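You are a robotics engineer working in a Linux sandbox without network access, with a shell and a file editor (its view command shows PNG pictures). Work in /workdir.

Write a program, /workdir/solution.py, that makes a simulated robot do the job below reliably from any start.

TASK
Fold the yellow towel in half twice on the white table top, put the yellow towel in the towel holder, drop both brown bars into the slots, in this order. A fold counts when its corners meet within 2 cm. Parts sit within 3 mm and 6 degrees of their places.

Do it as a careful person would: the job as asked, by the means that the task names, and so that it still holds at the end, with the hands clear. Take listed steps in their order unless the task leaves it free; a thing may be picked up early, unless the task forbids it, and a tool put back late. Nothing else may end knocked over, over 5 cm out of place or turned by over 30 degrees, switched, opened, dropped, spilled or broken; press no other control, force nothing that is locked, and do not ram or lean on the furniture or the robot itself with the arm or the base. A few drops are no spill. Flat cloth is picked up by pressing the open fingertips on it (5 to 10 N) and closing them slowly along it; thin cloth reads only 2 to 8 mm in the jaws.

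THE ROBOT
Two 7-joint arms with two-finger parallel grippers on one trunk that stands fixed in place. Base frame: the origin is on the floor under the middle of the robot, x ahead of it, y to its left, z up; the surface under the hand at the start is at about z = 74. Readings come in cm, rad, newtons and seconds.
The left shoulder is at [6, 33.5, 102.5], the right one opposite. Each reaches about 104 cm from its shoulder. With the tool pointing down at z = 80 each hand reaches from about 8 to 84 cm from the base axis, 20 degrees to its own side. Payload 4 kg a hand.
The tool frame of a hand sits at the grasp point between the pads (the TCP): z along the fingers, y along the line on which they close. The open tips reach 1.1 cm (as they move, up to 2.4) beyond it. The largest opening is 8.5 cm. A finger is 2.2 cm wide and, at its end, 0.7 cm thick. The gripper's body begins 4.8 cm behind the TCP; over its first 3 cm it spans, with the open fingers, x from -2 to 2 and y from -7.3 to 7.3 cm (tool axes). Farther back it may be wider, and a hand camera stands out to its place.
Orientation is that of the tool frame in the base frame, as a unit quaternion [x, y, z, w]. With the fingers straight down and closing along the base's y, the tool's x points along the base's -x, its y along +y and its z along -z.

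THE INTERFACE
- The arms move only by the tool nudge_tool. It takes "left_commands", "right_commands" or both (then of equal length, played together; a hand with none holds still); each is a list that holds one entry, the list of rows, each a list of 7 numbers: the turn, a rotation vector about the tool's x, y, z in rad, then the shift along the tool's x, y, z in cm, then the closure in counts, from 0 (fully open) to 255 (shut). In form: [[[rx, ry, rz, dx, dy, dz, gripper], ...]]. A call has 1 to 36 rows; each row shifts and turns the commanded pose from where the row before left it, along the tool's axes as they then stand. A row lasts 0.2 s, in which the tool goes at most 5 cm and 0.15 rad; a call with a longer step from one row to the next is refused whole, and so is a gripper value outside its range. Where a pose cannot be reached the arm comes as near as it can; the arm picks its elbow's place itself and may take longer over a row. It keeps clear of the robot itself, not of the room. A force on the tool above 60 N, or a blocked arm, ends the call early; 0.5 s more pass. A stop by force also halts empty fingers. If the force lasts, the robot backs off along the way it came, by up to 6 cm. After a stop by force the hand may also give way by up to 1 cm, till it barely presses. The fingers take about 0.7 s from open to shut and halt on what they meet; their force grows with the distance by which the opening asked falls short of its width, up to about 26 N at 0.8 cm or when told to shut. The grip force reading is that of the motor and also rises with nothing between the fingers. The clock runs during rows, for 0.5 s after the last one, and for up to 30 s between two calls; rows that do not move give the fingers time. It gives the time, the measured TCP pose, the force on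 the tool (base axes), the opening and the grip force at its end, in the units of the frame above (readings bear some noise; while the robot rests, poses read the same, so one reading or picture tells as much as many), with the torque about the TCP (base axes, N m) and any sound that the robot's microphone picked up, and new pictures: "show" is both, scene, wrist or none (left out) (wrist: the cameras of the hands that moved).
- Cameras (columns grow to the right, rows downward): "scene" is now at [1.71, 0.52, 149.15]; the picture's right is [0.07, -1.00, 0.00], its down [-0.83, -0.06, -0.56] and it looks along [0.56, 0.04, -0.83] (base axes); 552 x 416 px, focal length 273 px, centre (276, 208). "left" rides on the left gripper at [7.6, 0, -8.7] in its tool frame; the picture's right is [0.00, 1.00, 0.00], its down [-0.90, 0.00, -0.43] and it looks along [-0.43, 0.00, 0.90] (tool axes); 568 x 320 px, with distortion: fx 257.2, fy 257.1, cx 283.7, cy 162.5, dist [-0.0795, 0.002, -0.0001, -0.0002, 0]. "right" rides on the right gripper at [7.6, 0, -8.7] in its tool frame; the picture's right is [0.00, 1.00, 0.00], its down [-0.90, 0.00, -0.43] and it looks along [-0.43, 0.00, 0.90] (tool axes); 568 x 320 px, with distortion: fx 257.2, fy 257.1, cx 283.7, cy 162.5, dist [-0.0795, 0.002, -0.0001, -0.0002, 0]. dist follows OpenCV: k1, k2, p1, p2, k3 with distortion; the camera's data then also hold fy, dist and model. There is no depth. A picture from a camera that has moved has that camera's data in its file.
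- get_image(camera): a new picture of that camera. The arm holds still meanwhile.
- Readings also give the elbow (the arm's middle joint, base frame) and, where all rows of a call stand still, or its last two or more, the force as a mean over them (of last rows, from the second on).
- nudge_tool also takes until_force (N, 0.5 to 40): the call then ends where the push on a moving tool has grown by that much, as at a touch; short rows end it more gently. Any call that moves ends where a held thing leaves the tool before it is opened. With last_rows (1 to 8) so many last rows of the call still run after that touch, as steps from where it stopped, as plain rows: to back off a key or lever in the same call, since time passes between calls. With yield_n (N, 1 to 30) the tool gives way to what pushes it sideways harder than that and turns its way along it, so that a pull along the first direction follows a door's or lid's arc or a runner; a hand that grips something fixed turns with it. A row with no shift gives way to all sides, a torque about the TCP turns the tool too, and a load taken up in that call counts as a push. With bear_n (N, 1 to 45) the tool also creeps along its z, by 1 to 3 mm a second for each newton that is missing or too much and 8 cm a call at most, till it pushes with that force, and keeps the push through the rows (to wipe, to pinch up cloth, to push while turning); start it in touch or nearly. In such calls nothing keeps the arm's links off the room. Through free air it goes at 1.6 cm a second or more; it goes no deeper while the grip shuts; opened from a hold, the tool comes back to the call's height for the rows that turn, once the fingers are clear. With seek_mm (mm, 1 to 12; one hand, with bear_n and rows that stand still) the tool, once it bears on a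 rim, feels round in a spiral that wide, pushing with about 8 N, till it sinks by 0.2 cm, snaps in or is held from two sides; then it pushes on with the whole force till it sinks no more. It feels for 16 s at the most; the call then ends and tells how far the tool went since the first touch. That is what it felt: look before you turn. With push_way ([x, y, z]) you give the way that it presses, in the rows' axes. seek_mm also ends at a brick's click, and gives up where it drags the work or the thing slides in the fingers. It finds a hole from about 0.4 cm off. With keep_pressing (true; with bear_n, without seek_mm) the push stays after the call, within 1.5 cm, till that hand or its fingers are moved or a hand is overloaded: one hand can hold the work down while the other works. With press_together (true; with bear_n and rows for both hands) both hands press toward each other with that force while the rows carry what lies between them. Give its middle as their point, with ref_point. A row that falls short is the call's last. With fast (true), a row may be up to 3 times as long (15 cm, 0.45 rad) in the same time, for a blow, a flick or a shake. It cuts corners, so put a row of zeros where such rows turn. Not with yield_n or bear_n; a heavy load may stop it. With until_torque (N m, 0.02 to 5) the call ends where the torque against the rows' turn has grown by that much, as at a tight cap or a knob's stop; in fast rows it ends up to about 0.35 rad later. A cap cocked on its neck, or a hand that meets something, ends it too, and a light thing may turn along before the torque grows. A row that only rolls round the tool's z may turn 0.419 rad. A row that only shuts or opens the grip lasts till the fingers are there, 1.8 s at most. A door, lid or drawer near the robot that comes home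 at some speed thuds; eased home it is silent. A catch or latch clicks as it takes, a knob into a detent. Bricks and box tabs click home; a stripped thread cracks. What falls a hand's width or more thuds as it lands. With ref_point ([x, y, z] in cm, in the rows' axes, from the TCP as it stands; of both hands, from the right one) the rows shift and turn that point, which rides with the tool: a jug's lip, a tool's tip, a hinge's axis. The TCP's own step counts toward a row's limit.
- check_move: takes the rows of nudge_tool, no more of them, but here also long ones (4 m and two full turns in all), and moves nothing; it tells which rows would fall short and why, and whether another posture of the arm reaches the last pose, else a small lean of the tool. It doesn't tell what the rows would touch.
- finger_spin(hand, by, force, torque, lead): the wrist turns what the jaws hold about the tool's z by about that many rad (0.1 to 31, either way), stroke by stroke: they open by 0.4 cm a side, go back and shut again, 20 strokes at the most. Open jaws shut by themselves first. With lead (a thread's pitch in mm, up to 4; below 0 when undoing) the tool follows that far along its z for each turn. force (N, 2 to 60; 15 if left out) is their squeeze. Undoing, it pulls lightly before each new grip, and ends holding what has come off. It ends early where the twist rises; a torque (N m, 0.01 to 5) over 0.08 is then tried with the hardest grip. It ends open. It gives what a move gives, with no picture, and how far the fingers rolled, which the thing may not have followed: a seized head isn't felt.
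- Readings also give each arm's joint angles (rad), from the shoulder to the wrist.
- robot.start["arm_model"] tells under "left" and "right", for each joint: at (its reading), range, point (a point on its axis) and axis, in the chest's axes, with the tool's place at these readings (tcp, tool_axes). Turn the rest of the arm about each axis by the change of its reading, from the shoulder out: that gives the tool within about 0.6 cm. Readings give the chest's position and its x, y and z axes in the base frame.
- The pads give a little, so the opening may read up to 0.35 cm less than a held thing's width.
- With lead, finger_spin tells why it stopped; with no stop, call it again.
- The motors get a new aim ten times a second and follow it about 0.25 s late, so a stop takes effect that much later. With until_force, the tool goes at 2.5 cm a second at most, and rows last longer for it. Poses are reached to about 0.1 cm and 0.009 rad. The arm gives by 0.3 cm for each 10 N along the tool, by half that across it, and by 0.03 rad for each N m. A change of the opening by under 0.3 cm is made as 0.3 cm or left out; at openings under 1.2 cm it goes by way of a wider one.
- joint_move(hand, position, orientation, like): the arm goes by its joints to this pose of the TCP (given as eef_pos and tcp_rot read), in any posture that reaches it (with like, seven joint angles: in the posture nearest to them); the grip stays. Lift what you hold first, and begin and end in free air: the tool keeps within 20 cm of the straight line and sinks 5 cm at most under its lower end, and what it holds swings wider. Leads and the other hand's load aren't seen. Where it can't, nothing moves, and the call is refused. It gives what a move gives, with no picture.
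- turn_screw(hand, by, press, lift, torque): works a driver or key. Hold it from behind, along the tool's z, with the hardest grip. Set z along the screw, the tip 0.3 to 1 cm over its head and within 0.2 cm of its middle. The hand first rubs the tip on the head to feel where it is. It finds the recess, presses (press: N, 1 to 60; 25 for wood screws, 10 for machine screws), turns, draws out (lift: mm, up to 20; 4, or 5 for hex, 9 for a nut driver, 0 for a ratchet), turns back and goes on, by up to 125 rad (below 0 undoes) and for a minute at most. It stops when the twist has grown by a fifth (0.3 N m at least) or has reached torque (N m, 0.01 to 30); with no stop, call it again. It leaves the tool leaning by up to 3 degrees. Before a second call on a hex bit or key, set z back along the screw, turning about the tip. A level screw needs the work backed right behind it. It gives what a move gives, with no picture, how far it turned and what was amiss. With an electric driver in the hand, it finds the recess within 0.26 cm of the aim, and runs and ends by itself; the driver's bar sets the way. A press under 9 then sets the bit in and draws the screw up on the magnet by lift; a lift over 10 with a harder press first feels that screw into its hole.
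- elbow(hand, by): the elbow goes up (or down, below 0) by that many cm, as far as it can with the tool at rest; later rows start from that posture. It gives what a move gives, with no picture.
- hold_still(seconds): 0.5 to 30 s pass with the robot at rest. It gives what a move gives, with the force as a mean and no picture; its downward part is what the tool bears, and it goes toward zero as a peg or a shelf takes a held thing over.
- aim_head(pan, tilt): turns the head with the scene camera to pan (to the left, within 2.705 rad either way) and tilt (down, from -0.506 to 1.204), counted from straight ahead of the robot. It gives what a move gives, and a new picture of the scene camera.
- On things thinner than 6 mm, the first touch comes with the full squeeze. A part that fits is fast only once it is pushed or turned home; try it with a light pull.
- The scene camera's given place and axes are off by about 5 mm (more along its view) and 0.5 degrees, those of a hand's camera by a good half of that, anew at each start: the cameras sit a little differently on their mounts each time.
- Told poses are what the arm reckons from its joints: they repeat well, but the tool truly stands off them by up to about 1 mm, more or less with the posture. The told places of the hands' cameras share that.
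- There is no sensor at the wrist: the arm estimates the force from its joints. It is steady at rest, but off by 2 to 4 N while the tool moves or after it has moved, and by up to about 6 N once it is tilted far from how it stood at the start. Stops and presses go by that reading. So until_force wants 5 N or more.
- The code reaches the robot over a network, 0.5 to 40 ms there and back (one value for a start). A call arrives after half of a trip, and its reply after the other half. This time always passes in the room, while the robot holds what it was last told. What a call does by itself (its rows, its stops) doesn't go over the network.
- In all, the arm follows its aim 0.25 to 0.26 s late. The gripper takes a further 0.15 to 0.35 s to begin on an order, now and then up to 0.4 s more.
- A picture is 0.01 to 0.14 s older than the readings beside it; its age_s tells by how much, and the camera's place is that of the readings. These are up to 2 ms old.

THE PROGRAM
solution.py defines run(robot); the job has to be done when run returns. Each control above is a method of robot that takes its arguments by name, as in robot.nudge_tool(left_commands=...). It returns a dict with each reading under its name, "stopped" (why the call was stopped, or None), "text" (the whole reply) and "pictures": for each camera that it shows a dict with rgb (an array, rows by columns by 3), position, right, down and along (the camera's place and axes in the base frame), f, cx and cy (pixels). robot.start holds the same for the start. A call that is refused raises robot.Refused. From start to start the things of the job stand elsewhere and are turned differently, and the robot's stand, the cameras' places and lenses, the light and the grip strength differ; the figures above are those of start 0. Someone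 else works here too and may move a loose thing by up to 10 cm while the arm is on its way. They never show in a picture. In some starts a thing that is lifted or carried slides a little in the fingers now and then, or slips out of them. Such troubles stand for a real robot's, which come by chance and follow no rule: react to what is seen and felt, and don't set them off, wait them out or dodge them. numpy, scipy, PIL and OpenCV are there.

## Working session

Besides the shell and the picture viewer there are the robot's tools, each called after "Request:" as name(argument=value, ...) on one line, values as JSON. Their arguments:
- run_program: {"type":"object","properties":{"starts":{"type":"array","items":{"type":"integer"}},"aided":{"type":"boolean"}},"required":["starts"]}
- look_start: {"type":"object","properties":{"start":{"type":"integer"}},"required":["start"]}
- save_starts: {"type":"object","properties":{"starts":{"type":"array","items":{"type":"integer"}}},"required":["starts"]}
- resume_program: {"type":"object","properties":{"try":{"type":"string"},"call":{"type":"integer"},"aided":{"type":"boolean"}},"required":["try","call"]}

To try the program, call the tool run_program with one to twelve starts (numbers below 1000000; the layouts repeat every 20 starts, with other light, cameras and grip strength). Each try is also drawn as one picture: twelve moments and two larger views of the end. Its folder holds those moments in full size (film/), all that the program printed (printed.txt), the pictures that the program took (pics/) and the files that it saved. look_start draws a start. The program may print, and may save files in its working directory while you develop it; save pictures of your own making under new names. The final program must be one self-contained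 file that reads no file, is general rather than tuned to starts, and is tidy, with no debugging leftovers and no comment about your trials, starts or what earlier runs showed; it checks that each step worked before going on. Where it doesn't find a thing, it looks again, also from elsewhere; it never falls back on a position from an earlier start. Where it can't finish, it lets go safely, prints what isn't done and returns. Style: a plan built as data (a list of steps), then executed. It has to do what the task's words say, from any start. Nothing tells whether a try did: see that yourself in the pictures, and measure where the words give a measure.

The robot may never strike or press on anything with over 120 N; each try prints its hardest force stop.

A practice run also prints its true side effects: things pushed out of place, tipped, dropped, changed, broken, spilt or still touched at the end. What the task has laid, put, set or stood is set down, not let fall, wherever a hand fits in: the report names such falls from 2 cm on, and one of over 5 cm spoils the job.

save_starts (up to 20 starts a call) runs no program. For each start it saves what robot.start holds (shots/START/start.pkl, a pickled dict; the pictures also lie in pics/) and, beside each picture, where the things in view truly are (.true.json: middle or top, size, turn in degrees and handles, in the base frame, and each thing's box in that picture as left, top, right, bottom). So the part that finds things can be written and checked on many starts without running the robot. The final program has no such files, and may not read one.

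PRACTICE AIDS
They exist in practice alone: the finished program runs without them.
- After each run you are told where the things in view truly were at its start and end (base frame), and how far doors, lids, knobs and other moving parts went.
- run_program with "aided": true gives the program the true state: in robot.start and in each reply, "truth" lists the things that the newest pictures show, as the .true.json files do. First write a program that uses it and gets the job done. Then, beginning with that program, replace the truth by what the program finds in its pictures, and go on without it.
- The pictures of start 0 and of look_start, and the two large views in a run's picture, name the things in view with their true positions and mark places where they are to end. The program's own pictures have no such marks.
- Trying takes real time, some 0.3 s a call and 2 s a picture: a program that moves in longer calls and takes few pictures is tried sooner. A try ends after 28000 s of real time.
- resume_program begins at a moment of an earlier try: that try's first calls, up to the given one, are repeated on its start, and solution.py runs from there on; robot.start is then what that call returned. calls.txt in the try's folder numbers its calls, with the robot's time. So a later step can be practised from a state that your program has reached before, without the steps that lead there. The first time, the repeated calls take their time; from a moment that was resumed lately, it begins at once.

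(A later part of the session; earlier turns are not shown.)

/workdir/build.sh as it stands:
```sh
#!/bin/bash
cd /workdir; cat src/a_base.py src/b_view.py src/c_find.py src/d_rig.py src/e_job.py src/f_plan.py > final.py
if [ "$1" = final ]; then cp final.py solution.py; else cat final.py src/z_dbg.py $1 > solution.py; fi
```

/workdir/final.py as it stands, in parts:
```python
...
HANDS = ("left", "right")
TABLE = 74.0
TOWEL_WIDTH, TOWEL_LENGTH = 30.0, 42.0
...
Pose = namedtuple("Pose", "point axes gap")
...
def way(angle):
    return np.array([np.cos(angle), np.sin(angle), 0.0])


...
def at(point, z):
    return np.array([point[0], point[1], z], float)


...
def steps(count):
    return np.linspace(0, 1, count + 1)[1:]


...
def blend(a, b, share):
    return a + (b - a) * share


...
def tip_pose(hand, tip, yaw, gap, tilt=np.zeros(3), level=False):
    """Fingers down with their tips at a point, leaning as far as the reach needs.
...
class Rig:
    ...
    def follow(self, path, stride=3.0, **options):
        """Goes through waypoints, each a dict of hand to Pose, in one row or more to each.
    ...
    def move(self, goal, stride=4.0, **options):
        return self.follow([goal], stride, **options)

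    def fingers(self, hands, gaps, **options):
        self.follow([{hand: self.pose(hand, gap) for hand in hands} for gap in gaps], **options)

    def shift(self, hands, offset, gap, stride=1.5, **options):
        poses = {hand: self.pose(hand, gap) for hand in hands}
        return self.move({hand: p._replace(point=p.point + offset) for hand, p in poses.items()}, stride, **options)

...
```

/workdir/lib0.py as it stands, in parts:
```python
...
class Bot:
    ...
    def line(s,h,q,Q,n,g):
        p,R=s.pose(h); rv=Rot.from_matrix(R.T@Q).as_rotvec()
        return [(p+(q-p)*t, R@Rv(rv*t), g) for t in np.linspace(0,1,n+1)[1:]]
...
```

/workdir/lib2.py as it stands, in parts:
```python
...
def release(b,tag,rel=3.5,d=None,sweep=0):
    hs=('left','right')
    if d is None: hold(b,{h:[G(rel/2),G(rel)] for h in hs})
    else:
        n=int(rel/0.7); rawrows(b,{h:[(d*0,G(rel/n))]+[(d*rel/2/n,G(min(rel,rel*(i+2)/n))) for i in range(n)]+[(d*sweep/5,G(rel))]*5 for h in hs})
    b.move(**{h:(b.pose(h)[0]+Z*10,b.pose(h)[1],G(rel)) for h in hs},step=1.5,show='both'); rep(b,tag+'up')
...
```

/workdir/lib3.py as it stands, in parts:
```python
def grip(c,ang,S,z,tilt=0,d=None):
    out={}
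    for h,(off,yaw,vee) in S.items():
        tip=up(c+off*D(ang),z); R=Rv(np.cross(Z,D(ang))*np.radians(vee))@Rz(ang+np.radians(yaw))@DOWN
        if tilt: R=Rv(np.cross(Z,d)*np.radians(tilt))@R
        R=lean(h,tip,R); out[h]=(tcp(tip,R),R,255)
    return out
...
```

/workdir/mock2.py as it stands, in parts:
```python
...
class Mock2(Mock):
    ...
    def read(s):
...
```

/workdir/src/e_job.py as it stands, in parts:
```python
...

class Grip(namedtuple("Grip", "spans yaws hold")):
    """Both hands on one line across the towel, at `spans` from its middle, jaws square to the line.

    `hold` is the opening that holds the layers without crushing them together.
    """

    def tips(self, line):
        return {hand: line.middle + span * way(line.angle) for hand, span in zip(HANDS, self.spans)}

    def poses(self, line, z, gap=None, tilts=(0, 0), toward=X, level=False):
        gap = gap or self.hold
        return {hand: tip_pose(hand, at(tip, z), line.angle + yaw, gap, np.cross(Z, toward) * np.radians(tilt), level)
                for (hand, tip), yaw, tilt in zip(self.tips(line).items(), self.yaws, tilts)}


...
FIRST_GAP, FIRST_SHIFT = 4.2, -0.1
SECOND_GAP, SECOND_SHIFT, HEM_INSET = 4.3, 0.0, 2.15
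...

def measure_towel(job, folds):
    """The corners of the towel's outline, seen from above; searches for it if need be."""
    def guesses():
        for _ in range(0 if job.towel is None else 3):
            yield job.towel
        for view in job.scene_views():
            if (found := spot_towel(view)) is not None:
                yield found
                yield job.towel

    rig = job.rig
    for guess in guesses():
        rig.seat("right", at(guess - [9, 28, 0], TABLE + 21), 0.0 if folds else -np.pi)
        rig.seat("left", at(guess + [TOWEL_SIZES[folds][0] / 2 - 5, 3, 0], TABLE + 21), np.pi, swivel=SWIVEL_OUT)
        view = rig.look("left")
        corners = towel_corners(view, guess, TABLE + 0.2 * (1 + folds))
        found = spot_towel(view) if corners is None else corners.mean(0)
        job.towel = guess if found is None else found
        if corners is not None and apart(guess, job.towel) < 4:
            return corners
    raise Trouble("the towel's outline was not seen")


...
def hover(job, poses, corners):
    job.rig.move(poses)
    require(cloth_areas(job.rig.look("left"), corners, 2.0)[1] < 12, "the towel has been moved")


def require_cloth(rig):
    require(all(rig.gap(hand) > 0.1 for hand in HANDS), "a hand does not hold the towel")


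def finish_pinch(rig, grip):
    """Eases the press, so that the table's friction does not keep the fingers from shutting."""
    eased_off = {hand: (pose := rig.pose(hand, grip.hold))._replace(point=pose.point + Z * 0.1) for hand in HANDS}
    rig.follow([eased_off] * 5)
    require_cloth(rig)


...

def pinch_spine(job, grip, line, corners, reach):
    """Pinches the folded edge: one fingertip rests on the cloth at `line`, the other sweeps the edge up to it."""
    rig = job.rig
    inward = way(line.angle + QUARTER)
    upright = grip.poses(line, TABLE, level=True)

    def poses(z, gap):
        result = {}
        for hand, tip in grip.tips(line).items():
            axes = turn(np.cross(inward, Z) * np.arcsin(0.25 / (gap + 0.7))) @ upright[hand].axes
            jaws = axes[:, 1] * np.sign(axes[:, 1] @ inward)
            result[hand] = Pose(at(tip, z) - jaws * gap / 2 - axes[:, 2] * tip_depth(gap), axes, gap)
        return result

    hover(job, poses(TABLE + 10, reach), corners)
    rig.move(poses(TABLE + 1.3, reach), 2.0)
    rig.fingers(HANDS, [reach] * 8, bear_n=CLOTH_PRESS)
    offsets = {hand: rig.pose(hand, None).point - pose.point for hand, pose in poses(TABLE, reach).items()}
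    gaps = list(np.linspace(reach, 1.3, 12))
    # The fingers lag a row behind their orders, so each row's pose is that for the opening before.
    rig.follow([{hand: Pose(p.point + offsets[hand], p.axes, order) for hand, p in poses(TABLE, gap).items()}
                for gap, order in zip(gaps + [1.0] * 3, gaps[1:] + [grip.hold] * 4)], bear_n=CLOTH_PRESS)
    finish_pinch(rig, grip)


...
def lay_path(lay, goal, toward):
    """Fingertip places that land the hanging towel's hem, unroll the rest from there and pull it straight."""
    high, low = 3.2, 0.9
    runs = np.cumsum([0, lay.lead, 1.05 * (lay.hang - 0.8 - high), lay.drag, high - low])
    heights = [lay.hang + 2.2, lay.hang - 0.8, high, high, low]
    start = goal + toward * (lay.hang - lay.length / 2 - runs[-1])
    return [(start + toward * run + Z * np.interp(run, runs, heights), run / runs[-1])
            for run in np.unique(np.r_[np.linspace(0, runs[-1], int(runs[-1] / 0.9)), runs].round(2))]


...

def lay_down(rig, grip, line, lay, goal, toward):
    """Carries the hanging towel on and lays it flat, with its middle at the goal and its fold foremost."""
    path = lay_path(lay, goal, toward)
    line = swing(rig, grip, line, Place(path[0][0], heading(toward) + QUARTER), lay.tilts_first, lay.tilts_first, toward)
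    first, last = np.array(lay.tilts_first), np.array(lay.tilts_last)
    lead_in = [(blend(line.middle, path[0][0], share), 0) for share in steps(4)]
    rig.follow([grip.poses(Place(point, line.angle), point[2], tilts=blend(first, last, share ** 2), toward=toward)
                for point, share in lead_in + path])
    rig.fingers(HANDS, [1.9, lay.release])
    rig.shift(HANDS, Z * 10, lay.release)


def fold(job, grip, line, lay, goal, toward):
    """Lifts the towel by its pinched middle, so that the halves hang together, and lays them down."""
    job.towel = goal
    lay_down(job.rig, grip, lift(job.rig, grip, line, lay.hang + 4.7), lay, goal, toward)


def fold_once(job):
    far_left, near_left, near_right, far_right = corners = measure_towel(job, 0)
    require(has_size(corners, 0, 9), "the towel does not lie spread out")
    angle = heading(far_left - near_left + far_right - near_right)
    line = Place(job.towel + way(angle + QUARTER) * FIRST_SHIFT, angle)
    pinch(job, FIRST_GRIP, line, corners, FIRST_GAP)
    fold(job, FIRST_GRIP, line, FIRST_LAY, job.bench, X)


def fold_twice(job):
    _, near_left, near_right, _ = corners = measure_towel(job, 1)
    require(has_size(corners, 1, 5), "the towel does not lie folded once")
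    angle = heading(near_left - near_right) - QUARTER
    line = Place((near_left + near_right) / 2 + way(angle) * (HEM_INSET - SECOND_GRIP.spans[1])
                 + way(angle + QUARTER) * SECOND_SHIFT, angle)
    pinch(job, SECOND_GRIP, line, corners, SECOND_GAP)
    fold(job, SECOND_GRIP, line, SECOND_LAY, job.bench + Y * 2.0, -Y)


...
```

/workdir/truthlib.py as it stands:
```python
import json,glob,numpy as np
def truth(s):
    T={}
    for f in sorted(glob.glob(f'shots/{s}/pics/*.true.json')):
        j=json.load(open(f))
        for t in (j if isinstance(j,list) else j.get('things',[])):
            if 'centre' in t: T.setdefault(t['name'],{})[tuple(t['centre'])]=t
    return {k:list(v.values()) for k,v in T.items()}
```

```bash
cd /workdir && cp src/e_job.py src/e_job_old.py && python3 - <<'E'
s=open('src/e_job.py').read()
a=s.index('class Grip(namedtuple'); b=s.index('def measure_towel')
s=s[:a]+'''class Grip(namedtuple("Grip", "spans yaws")):
    """Both hands on one line across the towel, at `spans` from its middle, jaws square to the line."""

    def tips(self, line):
        return {hand: line.middle + span * way(line.angle) for hand, span in zip(HANDS, self.spans)}

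    def poses(self, line, z, gap=0.0, tilts=(0, 0), toward=X, level=False):
        return {hand: tip_pose(hand, at(tip, z), line.angle + yaw, gap, np.cross(Z, toward) * np.radians(tilt), level)
                for (hand, tip), yaw, tilt in zip(self.tips(line).items(), self.yaws, tilts)}

    def widened(self, by):
        return self._replace(spans=(self.spans[0] + by / 2, self.spans[1] - by / 2))


# How a ridge is pinched up: the jaws' opening, their push on the cloth, how far the hands draw apart before and
# while they shut, and in how many rows they shut.
Pinch = namedtuple("Pinch", "gap press smooth stretch rows")

# How a hanging towel is laid: its size along the way, how far it hangs from the fingertips, the runs before and
# after it unrolls, the fingertips' last height, the hands' tilts at the beginning and at the end, and the opening
# that lets go.
Lay = namedtuple("Lay", "length hang lead drag low tilts_first tilts_last release")

FIRST_GRIP = Grip((13.1, -13.1), (np.pi, -np.pi))
SECOND_GRIP = Grip((8.6, -8.6), (np.pi, 0.0))
CARRY_GRIP = Grip((8.6, -8.6), (np.pi, 0.0))
FIRST_PINCH = Pinch(4.2, 7, 0.8, 0.4, 10)
SECOND_PINCH = Pinch(4.3, 7, 0.0, 0.0, 10)
FIRST_LAY = Lay(TOWEL_LENGTH / 2, 19.1, 4.5, 3.5, 0.9, (0, 0), (10, 10), 3.8)
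SECOND_LAY = Lay(TOWEL_WIDTH / 2, 13.1, 4.5, 4.5, 1.2, (0, 0), (15, 50), 2.4)
HOLDER_LAY = Lay(TOWEL_WIDTH / 2, 7.5, 3.5, 2.6, 0.9, (15, 38), (0, 20), 7.6)
TOWEL_SIZES = [(TOWEL_WIDTH, TOWEL_LENGTH), (TOWEL_LENGTH / 2, TOWEL_WIDTH), (TOWEL_LENGTH / 2, TOWEL_WIDTH / 2)]
CLOTH_PRESS = 7
FIRST_SHIFT, SECOND_SHIFT, HEM_INSET = -0.1, 0.0, 2.15
SPINE_INSET, SPINE_REACH = 7.6, 8.5


'''+s[b:]
a=s.index('def finish_pinch'); b=s.index('def pinch_spine')
s=s[:a]+'''def finish_pinch(rig):
    """Eases the press, so that the table's friction does not keep the fingers from shutting."""
    eased_off = {hand: (pose := rig.pose(hand, 0))._replace(point=pose.point + Z * 0.1) for hand in HANDS}
    rig.follow([eased_off] * 6)
    require_cloth(rig)


def pinch(job, grip, line, corners, how):
    """Presses the open fingertips on the cloth to either side of a line and shuts them along it."""
    rig = job.rig
    hover(job, grip.poses(line, TABLE + 10, how.gap, level=True), corners)
    rig.move(grip.poses(line, TABLE + 1, how.gap, level=True), 2.0)
    rig.fingers(HANDS, [how.gap] * 8, bear_n=how.press)
    pressed = {hand: rig.pose(hand, None) for hand in HANDS}

    def row(spread, gap):
        return {hand: Pose(pose.point + way(line.angle) * side * spread / 2, pose.axes, gap)
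                for (hand, pose), side in zip(pressed.items(), (1, -1))}

    smoothing = [row(how.smooth * share, how.gap) for share in steps(4 if how.smooth else 0)]
    shutting = [row(how.smooth + how.stretch * share, blend(how.gap, 1.2, share)) for share in steps(how.rows)]
    rig.follow(smoothing + shutting + [row(how.smooth + how.stretch, 0)], bear_n=how.press)
    finish_pinch(rig)
    return grip.widened(how.smooth + how.stretch)


'''+s[b:]
s=s.replace("gaps[1:] + [grip.hold] * 4)], bear_n=CLOTH_PRESS)\n    finish_pinch(rig, grip)","gaps[1:] + [0] * 4)], bear_n=CLOTH_PRESS)\n    finish_pinch(rig)")
s=s.replace("    high, low = 3.2, 0.9\n","    high, low = 3.2, lay.low\n")
s=s.replace('''    rig.fingers(HANDS, [1.9, lay.release])
    rig.shift(HANDS, Z * 10, lay.release)
''','''    release(rig, lay.release)
''')
s=s.replace('''def lay_down(''','''def release(rig, opening):
    """Opens the jaws without sinking the lower fingertip, and draws them back out of the cloth."""
    poses = {hand: rig.pose(hand, None) for hand in HANDS}

    def row(gap, back):
        return {hand: Pose(point + Z * abs(axes[2, 1]) * (gap - 0.4) / 2 - axes[:, 2] * back, axes, gap)
                for hand, (point, axes, _) in poses.items()}

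    rig.follow([row(gap, 0) for gap in [1.4, *blend(1.4, opening, steps(2)), opening]]
               + [row(opening, back) for back in 5 * steps(5)])
    rig.shift(HANDS, Z * 5, opening)


def lay_down(''')
s=s.replace('''    pinch(job, FIRST_GRIP, line, corners, FIRST_GAP)
    fold(job, FIRST_GRIP, line, FIRST_LAY, job.bench, X)''','''    fold(job, pinch(job, FIRST_GRIP, line, corners, FIRST_PINCH), line, FIRST_LAY, job.bench, X)''')
s=s.replace('''    pinch(job, SECOND_GRIP, line, corners, SECOND_GAP)
    fold(job, SECOND_GRIP, line, SECOND_LAY, job.bench + Y * 2.0, -Y)''','''    fold(job, pinch(job, SECOND_GRIP, line, corners, SECOND_PINCH), line, SECOND_LAY, job.bench + Y * 2.0, -Y)''')
s=s.replace('corners, 2.0)[1] < 12','corners, 2.0)[1] < 25')
open('src/e_job.py','w').write(s)
E
cat src/x5.py; cat src/x9.py; cat t17.py; cat t14.py | head -20; cat mock2.py | head -60
```

```text
_run2=run
def run(robot):
    global SPINE_INSET,SPINE_REACH,HOLDER_LAY
    k=layout(robot); SPINE_INSET,cells=[(3.9,2),(5.8,3),(7.6,4)][k%3]; SPINE_REACH=min(8.5,SPINE_INSET+1.0)
    HOLDER_LAY=HOLDER_LAY._replace(hang=15-1.875*cells,release=max(3.8,SPINE_INSET),drag=1.0+0.8*(cells-2)); log('VAR',k,SPINE_INSET)
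    _run2(robot)
def fold_once(job):
    rig=job.rig; grip=SECOND_GRIP._replace(spans=(13.1,-13.1))
    far_left, near_left, near_right, far_right = corners = measure_towel(job, 1 if 0 else 0)
    rig.seat('right',np.array([36.,-30,95]),0.0)
    angle = heading(far_left - near_left); u,n=way(angle),way(angle+QUARTER)
    line=Place((far_left+near_left)/2-n*1.9,angle)
    pinch(job,grip,line,corners,4.2); peek(rig,'shut')
    rig.shift(HANDS,Z*2,0); rig.shift(HANDS,-Z*1.5,0)
    rig.fingers(HANDS,[2,8.5]); peek(rig,'open'); rig.shift(HANDS,Z*6,8.5); peek(rig,'open')
    rig.state=rig.robot.hold_still(seconds=8); peek(rig,'open')
import sys,pickle,glob,numpy as np
from t14 import tw,tip
def M(e): return np.linalg.norm(e[:,None]-e[None],axis=2).max()
def f(v): return '['+' '.join('%.1f'%x for x in v)+']'
for run in sys.argv[1:]:
  for d in sorted(glob.glob(f'runs/{run}_start*'),key=lambda d:int(d.split('start')[1])):
    H=pickle.load(open(d+'/hist.pkl','rb')); print(d[5:],open(d+'/log.txt').readline().strip())
    for i,h in enumerate(H):
        k=h['kw']
        if not(k.get('bear_n') and 'left_commands' in k and 'right_commands' in k): continue
        g=[r[6] for r in k['left_commands'][0]]
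        if not(g[-1]>250 and g[0]<250): continue
        c=[tw(x['r']) for x in H[:i] if x['pic'] and tw(x['r']) is not None][-1]
        E=[tw(x['r']) for x in H[i:] if x['pic'] and tw(x['r']) is not None]
        R0,R=H[i-1]['r'],H[i+1]['r']; p,_=tip(R0,'right'); q,_=tip(R0,'left'); u=(q-p)*[1,1,0]; u/=np.linalg.norm(u); n=np.cross([0,0,1],u)
        laid=([e for e in E[1:] if e[:,2].max()<76.5]+[E[0]])[0]; gg='g%.2f/%.2f'%(R['left_finger_gap'],R['right_finger_gap'])
        take=abs((c-p)@n)-abs((E[0]-p)@n)
        if 'again' in h['tag']:
            s='F2 lat R %5.2f/%5.2f L %5.2f in %.1f/%.1f'%((p-(c[0]+c[1])/2)@n,(p-(c[2]+c[3])/2)@n,(q-(c[0]+c[1])/2)@n,(p-(c[0]+c[1])/2)@u,(p-(c[2]+c[3])/2)@u)
            out='y '+f((laid[[3,2,1]]-laid[0])[:,1])+' x '+f((laid[[3,2,1]]-laid[0])[:,0])+' M %.1f'%M(laid)
        elif 'fold' in h['tag']:
            s='F1 lat R %5.2f L %5.2f in %.1f %.1f'%((p-(c[1]+c[2])/2)@n,(q-(c[0]+c[3])/2)@n,(p-(c[1]+c[2])/2)@u,-(q-(c[0]+c[3])/2)@u)
            out='far '+f((laid[3]-laid[0])[:2])+' near '+f((laid[2]-laid[1])[:2])+' skew %.1f'%(laid[1,0]-laid[0,0])
        else:
            s='T  in %s len %s'%(f((p-c)@u),f(abs((c-p)@n)-R0['right_finger_gap']/2)); out='y '+f((laid[[3,2,1]]-laid[0])[:,1])+' x '+f((laid[[3,2,1]]-laid[0])[:,0])+' M %.1f'%M(laid)
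        print('   ',s,gg,'take',f(take),out)
import sys,pickle,glob,numpy as np
from scipy.spatial.transform import Rotation as Ro
def tw(R):
    t=[t for t in (R.get('truth') or []) if t['name']=='yellow towel' and 'own_corners' in t]
    return np.array(t[0]['own_corners']) if t else None
def depth(g): return 2.4-5.715*(1-np.sqrt(1-(g/11.43-0.1045)**2))
def tip(R,hand):
    M=Ro.from_quat(R[hand+'_tcp_rot']).as_matrix(); return np.array(R[hand+'_eef_pos'])+M[:,2]*depth(R[hand+'_finger_gap']),M
def row(d,c,R,e):
    u=np.cross(c[0]-c[1]+c[3]-c[2],[0,0,1]); u[2]=0; u/=np.linalg.norm(u); n=np.cross([0,0,1],u)
    s=d[5:].ljust(12); top,bot=(c[0]+c[1])/2,(c[2]+c[3])/2
    p,M=tip(R,'right'); q,_=tip(R,'left')
    s+=' R lat top %5.2f bot %5.2f in top %.1f bot %.1f g%.2f | L lat %5.2f in %.1f g%.2f'%((p-top)@n,(p-bot)@n,(p-top)@u,(p-bot)@u,R['right_finger_gap'],(q-top)@n,(q-top)@u,R['left_finger_gap'])
    D=np.linalg.norm(e[:,None]-e[None],axis=2)
    s+=' | F1 %.1f %.1f => y(c3,c2,c1) %s M %.1f'%(np.linalg.norm(c[0]-c[3]),np.linalg.norm(c[1]-c[2]),np.round((e[[3,2,1]]-e[0])[:,1],1),D.max())
    print(s)
for run in (sys.argv[1:] if __name__=="__main__" else []):
  for d in sorted(glob.glob(f'runs/{run}_start*'),key=lambda d:int(d.split('start')[1])):
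    try: H=pickle.load(open(d+'/hist.pkl','rb'))
    except Exception as e: continue
"""kinematic mock with a flat-colour renderer"""
import pickle,sys,copy,numpy as np,cv2
from scipy.spatial.transform import Rotation as Rot
from mock import Mock
from truthlib import truth
from camlib import project
Z=np.array([0,0,1.])
def D(a): return np.array([np.cos(a),np.sin(a),0])
def box(c,a,sx,sy,z0,z1):
    u,v=D(a)*sx/2,D(a+np.pi/2)*sy/2; c=np.array([c[0],c[1],0]); q=[c+u+v,c-u+v,c-u-v,c+u-v]
    return [[p+Z*z1 for p in q]]+[[q[i]+Z*z0,q[i-1]+Z*z0,q[i-1]+Z*z1,q[i]+Z*z1] for i in range(4)]
class Mock2(Mock):
    def __init__(s,n):
        T=truth(n); s.H=[np.array(T['towel holder'][0]['centre']),0.]; s.tw=np.array(T['yellow towel'][0]['own_corners']); s.folds=0
        s.bars=[[np.array(b['centre']),np.radians(b['yaw'])] for b in T['holder bar']]; s.held={}; s.cloth=False; s.hooks=[]; s.calls=0
        super().__init__(n); s.cams=pickle.load(open(f'/workdir/shots/{n}/start.pkl','rb'))['pictures']; s.low=99
    def tip(s,h): p,R,_=s.A[h].fk(s.q[h]); return p+2.4*R[:,2],R
    def read(s):
        s.calls+=1
        for f in s.hooks: f(s)
        r=super().read(); r['pictures']={}
        for h in s.A:
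            t,R=s.tip(h)
            if h in s.held:
                k,o,da=s.held[h]; s.bars[k]=[t+R@o,np.arctan2(R[1,0],R[0,0])+da]
                if s.g[h]>2: del s.held[h]
            elif s.g[h]<1:
                for k,(c,a) in enumerate(s.bars):
                    l=R.T@(c-t)
                    if abs(l[0])<11 and abs(l[1])<1.2 and abs(l[2])<1.3: l[1]=0; s.held[h]=(k,l,0)
            if h in s.held: r[h+'_finger_gap']=1.7
        tl,tr=s.tip('left')[0],s.tip('right')[0]
        if max(s.g.values())<1 and not s.held and tl[2]<77: s.cloth=True
        if s.cloth and min(s.g.values())>1.5:
            s.cloth=False; s.folds+=1; u=(tl-tr)*[1,1,0]; u/=np.linalg.norm(u); d=np.cross(u,Z); m=(tl+tr)/2
            hang,L,W=[(19.1,21,29.5),(13.1,15,21),(11.25,15,21)][min(s.folds,3)-1]; c=m-d*(hang-L/2); c[2]=74.2+0.8*(s.folds>2)
            s.tw=np.array([c+a*u*W/2+b*d*L/2 for a,b in((1,1),(1,-1),(-1,-1),(-1,1))])
        for h in s.A:
            if h not in s.held and not s.cloth and s.g[h]<1: r[h+'_finger_gap']=0.0
        r['truth']=[dict(name='yellow towel',centre=s.tw.mean(0).tolist(),corners=s.tw.tolist(),own_corners=s.tw.tolist(),top_z=0),dict(name='towel holder',centre=s.H[0].tolist(),yaw=np.degrees(s.H[1]))]+[dict(name='holder bar',centre=c.tolist(),yaw=round(np.degrees(a),1),tilt=0) for c,a in s.bars]
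        return r
    def get_image(s,camera):
        r=s.read(); c={k:(np.array(v,float) if k in('position','right','down','along') else v) for k,v in s.cams[camera].items()}
        if camera!='scene':
            p,R,_=s.A[camera].fk(s.q[camera]); c.update(position=p+R@[7.6,0,-8.7],right=R@[0,1,0],down=R@[-.9028,0,-.43],along=R@[-.43,0,.9028])
        im=np.full(c['rgb'].shape,170,np.uint8); H,a=s.H; F=[(f,(150,127,94)) for f in box(H,a,30.6,23.6,74,74.8)]
        if not s.cloth: F.append((list(s.tw),(188,154,55)))
        G=[]
        for k in(1,-1):
            G+=box(H+D(a)*14.9*k,a,.8,23.6,74,77)+box(H+D(a+np.pi/2)*11.4*k,a,30.6,.8,74,77)
            for x in(-7.1,-4.9,4.9,7.1): G+=box(H+D(a+np.pi/2)*11.4*k+D(a)*x,a,1.2,.8,77,80)
        F+=[(f,(150,127,94)) for f in G]
        for m,b in s.bars: F+=[(f,(80,61,53)) for f in box(m,b,21.6,1.8,m[2]-1,m[2]+1)+box(m,b,24.2,.8,m[2]-1,m[2]+1)]
        for f,col in F:
            P=np.vstack([np.linspace(f[i-1],f[i],12) for i in range(4)]); d=P-c['position']; z=d@c['along']
            P=P[(z>1)&(np.linalg.norm(d,axis=1)<2.1*z)]
            if len(P)>2: cv2.fillPoly(im,[np.int32(np.round(project(c,P)*16))],col,cv2.LINE_8,4)
        c['rgb']=np.uint8(np.clip(cv2.GaussianBlur(im,(0,0),0.7)+np.random.normal(0,2,im.shape),0,255)); r['pictures']={camera:c}; return r
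if __name__=='__main__':
    import solution as S
```

```bash
cd /workdir && cat > src/x12.py <<'E'
PLAN=[s._replace(tries=1) if i else s for i,s in enumerate(PLAN[:4])]+PLAN[-1:]
E
./build.sh src/x12.py && python3 mock2.py 0 3 7 2>&1 | tail -20
```

```text
Done.
0 [59.  35.5] t 157 calls 103 [[-0.5, -63.4, -2.0], [1.3, -73.2, -2.0]] fold_once[c11 ey-4 r6:0.2 t19] fold_twice[c8 ey-2 l4:0.3 t50] stow_towel[c11 ey4 l6:0.5 t48]
Done.
3 [54.  40.5] t 157 calls 103 [[1.6, -64.4, -2.0], [-2.2, -72.5, -2.0]] fold_twice[c9 ey-2 r6:0.4 t50] stow_towel[c12 ey4 r4:0.5 t51]
Done.
7 [54.  25.5] t 157 calls 103 [[3.7, -65.9, -2.0], [1.8, -72.9, -2.0]] fold_twice[c10 ey3 l4:0.3 t50] stow_towel[c14 ey9 r7:0.4 t38]
```

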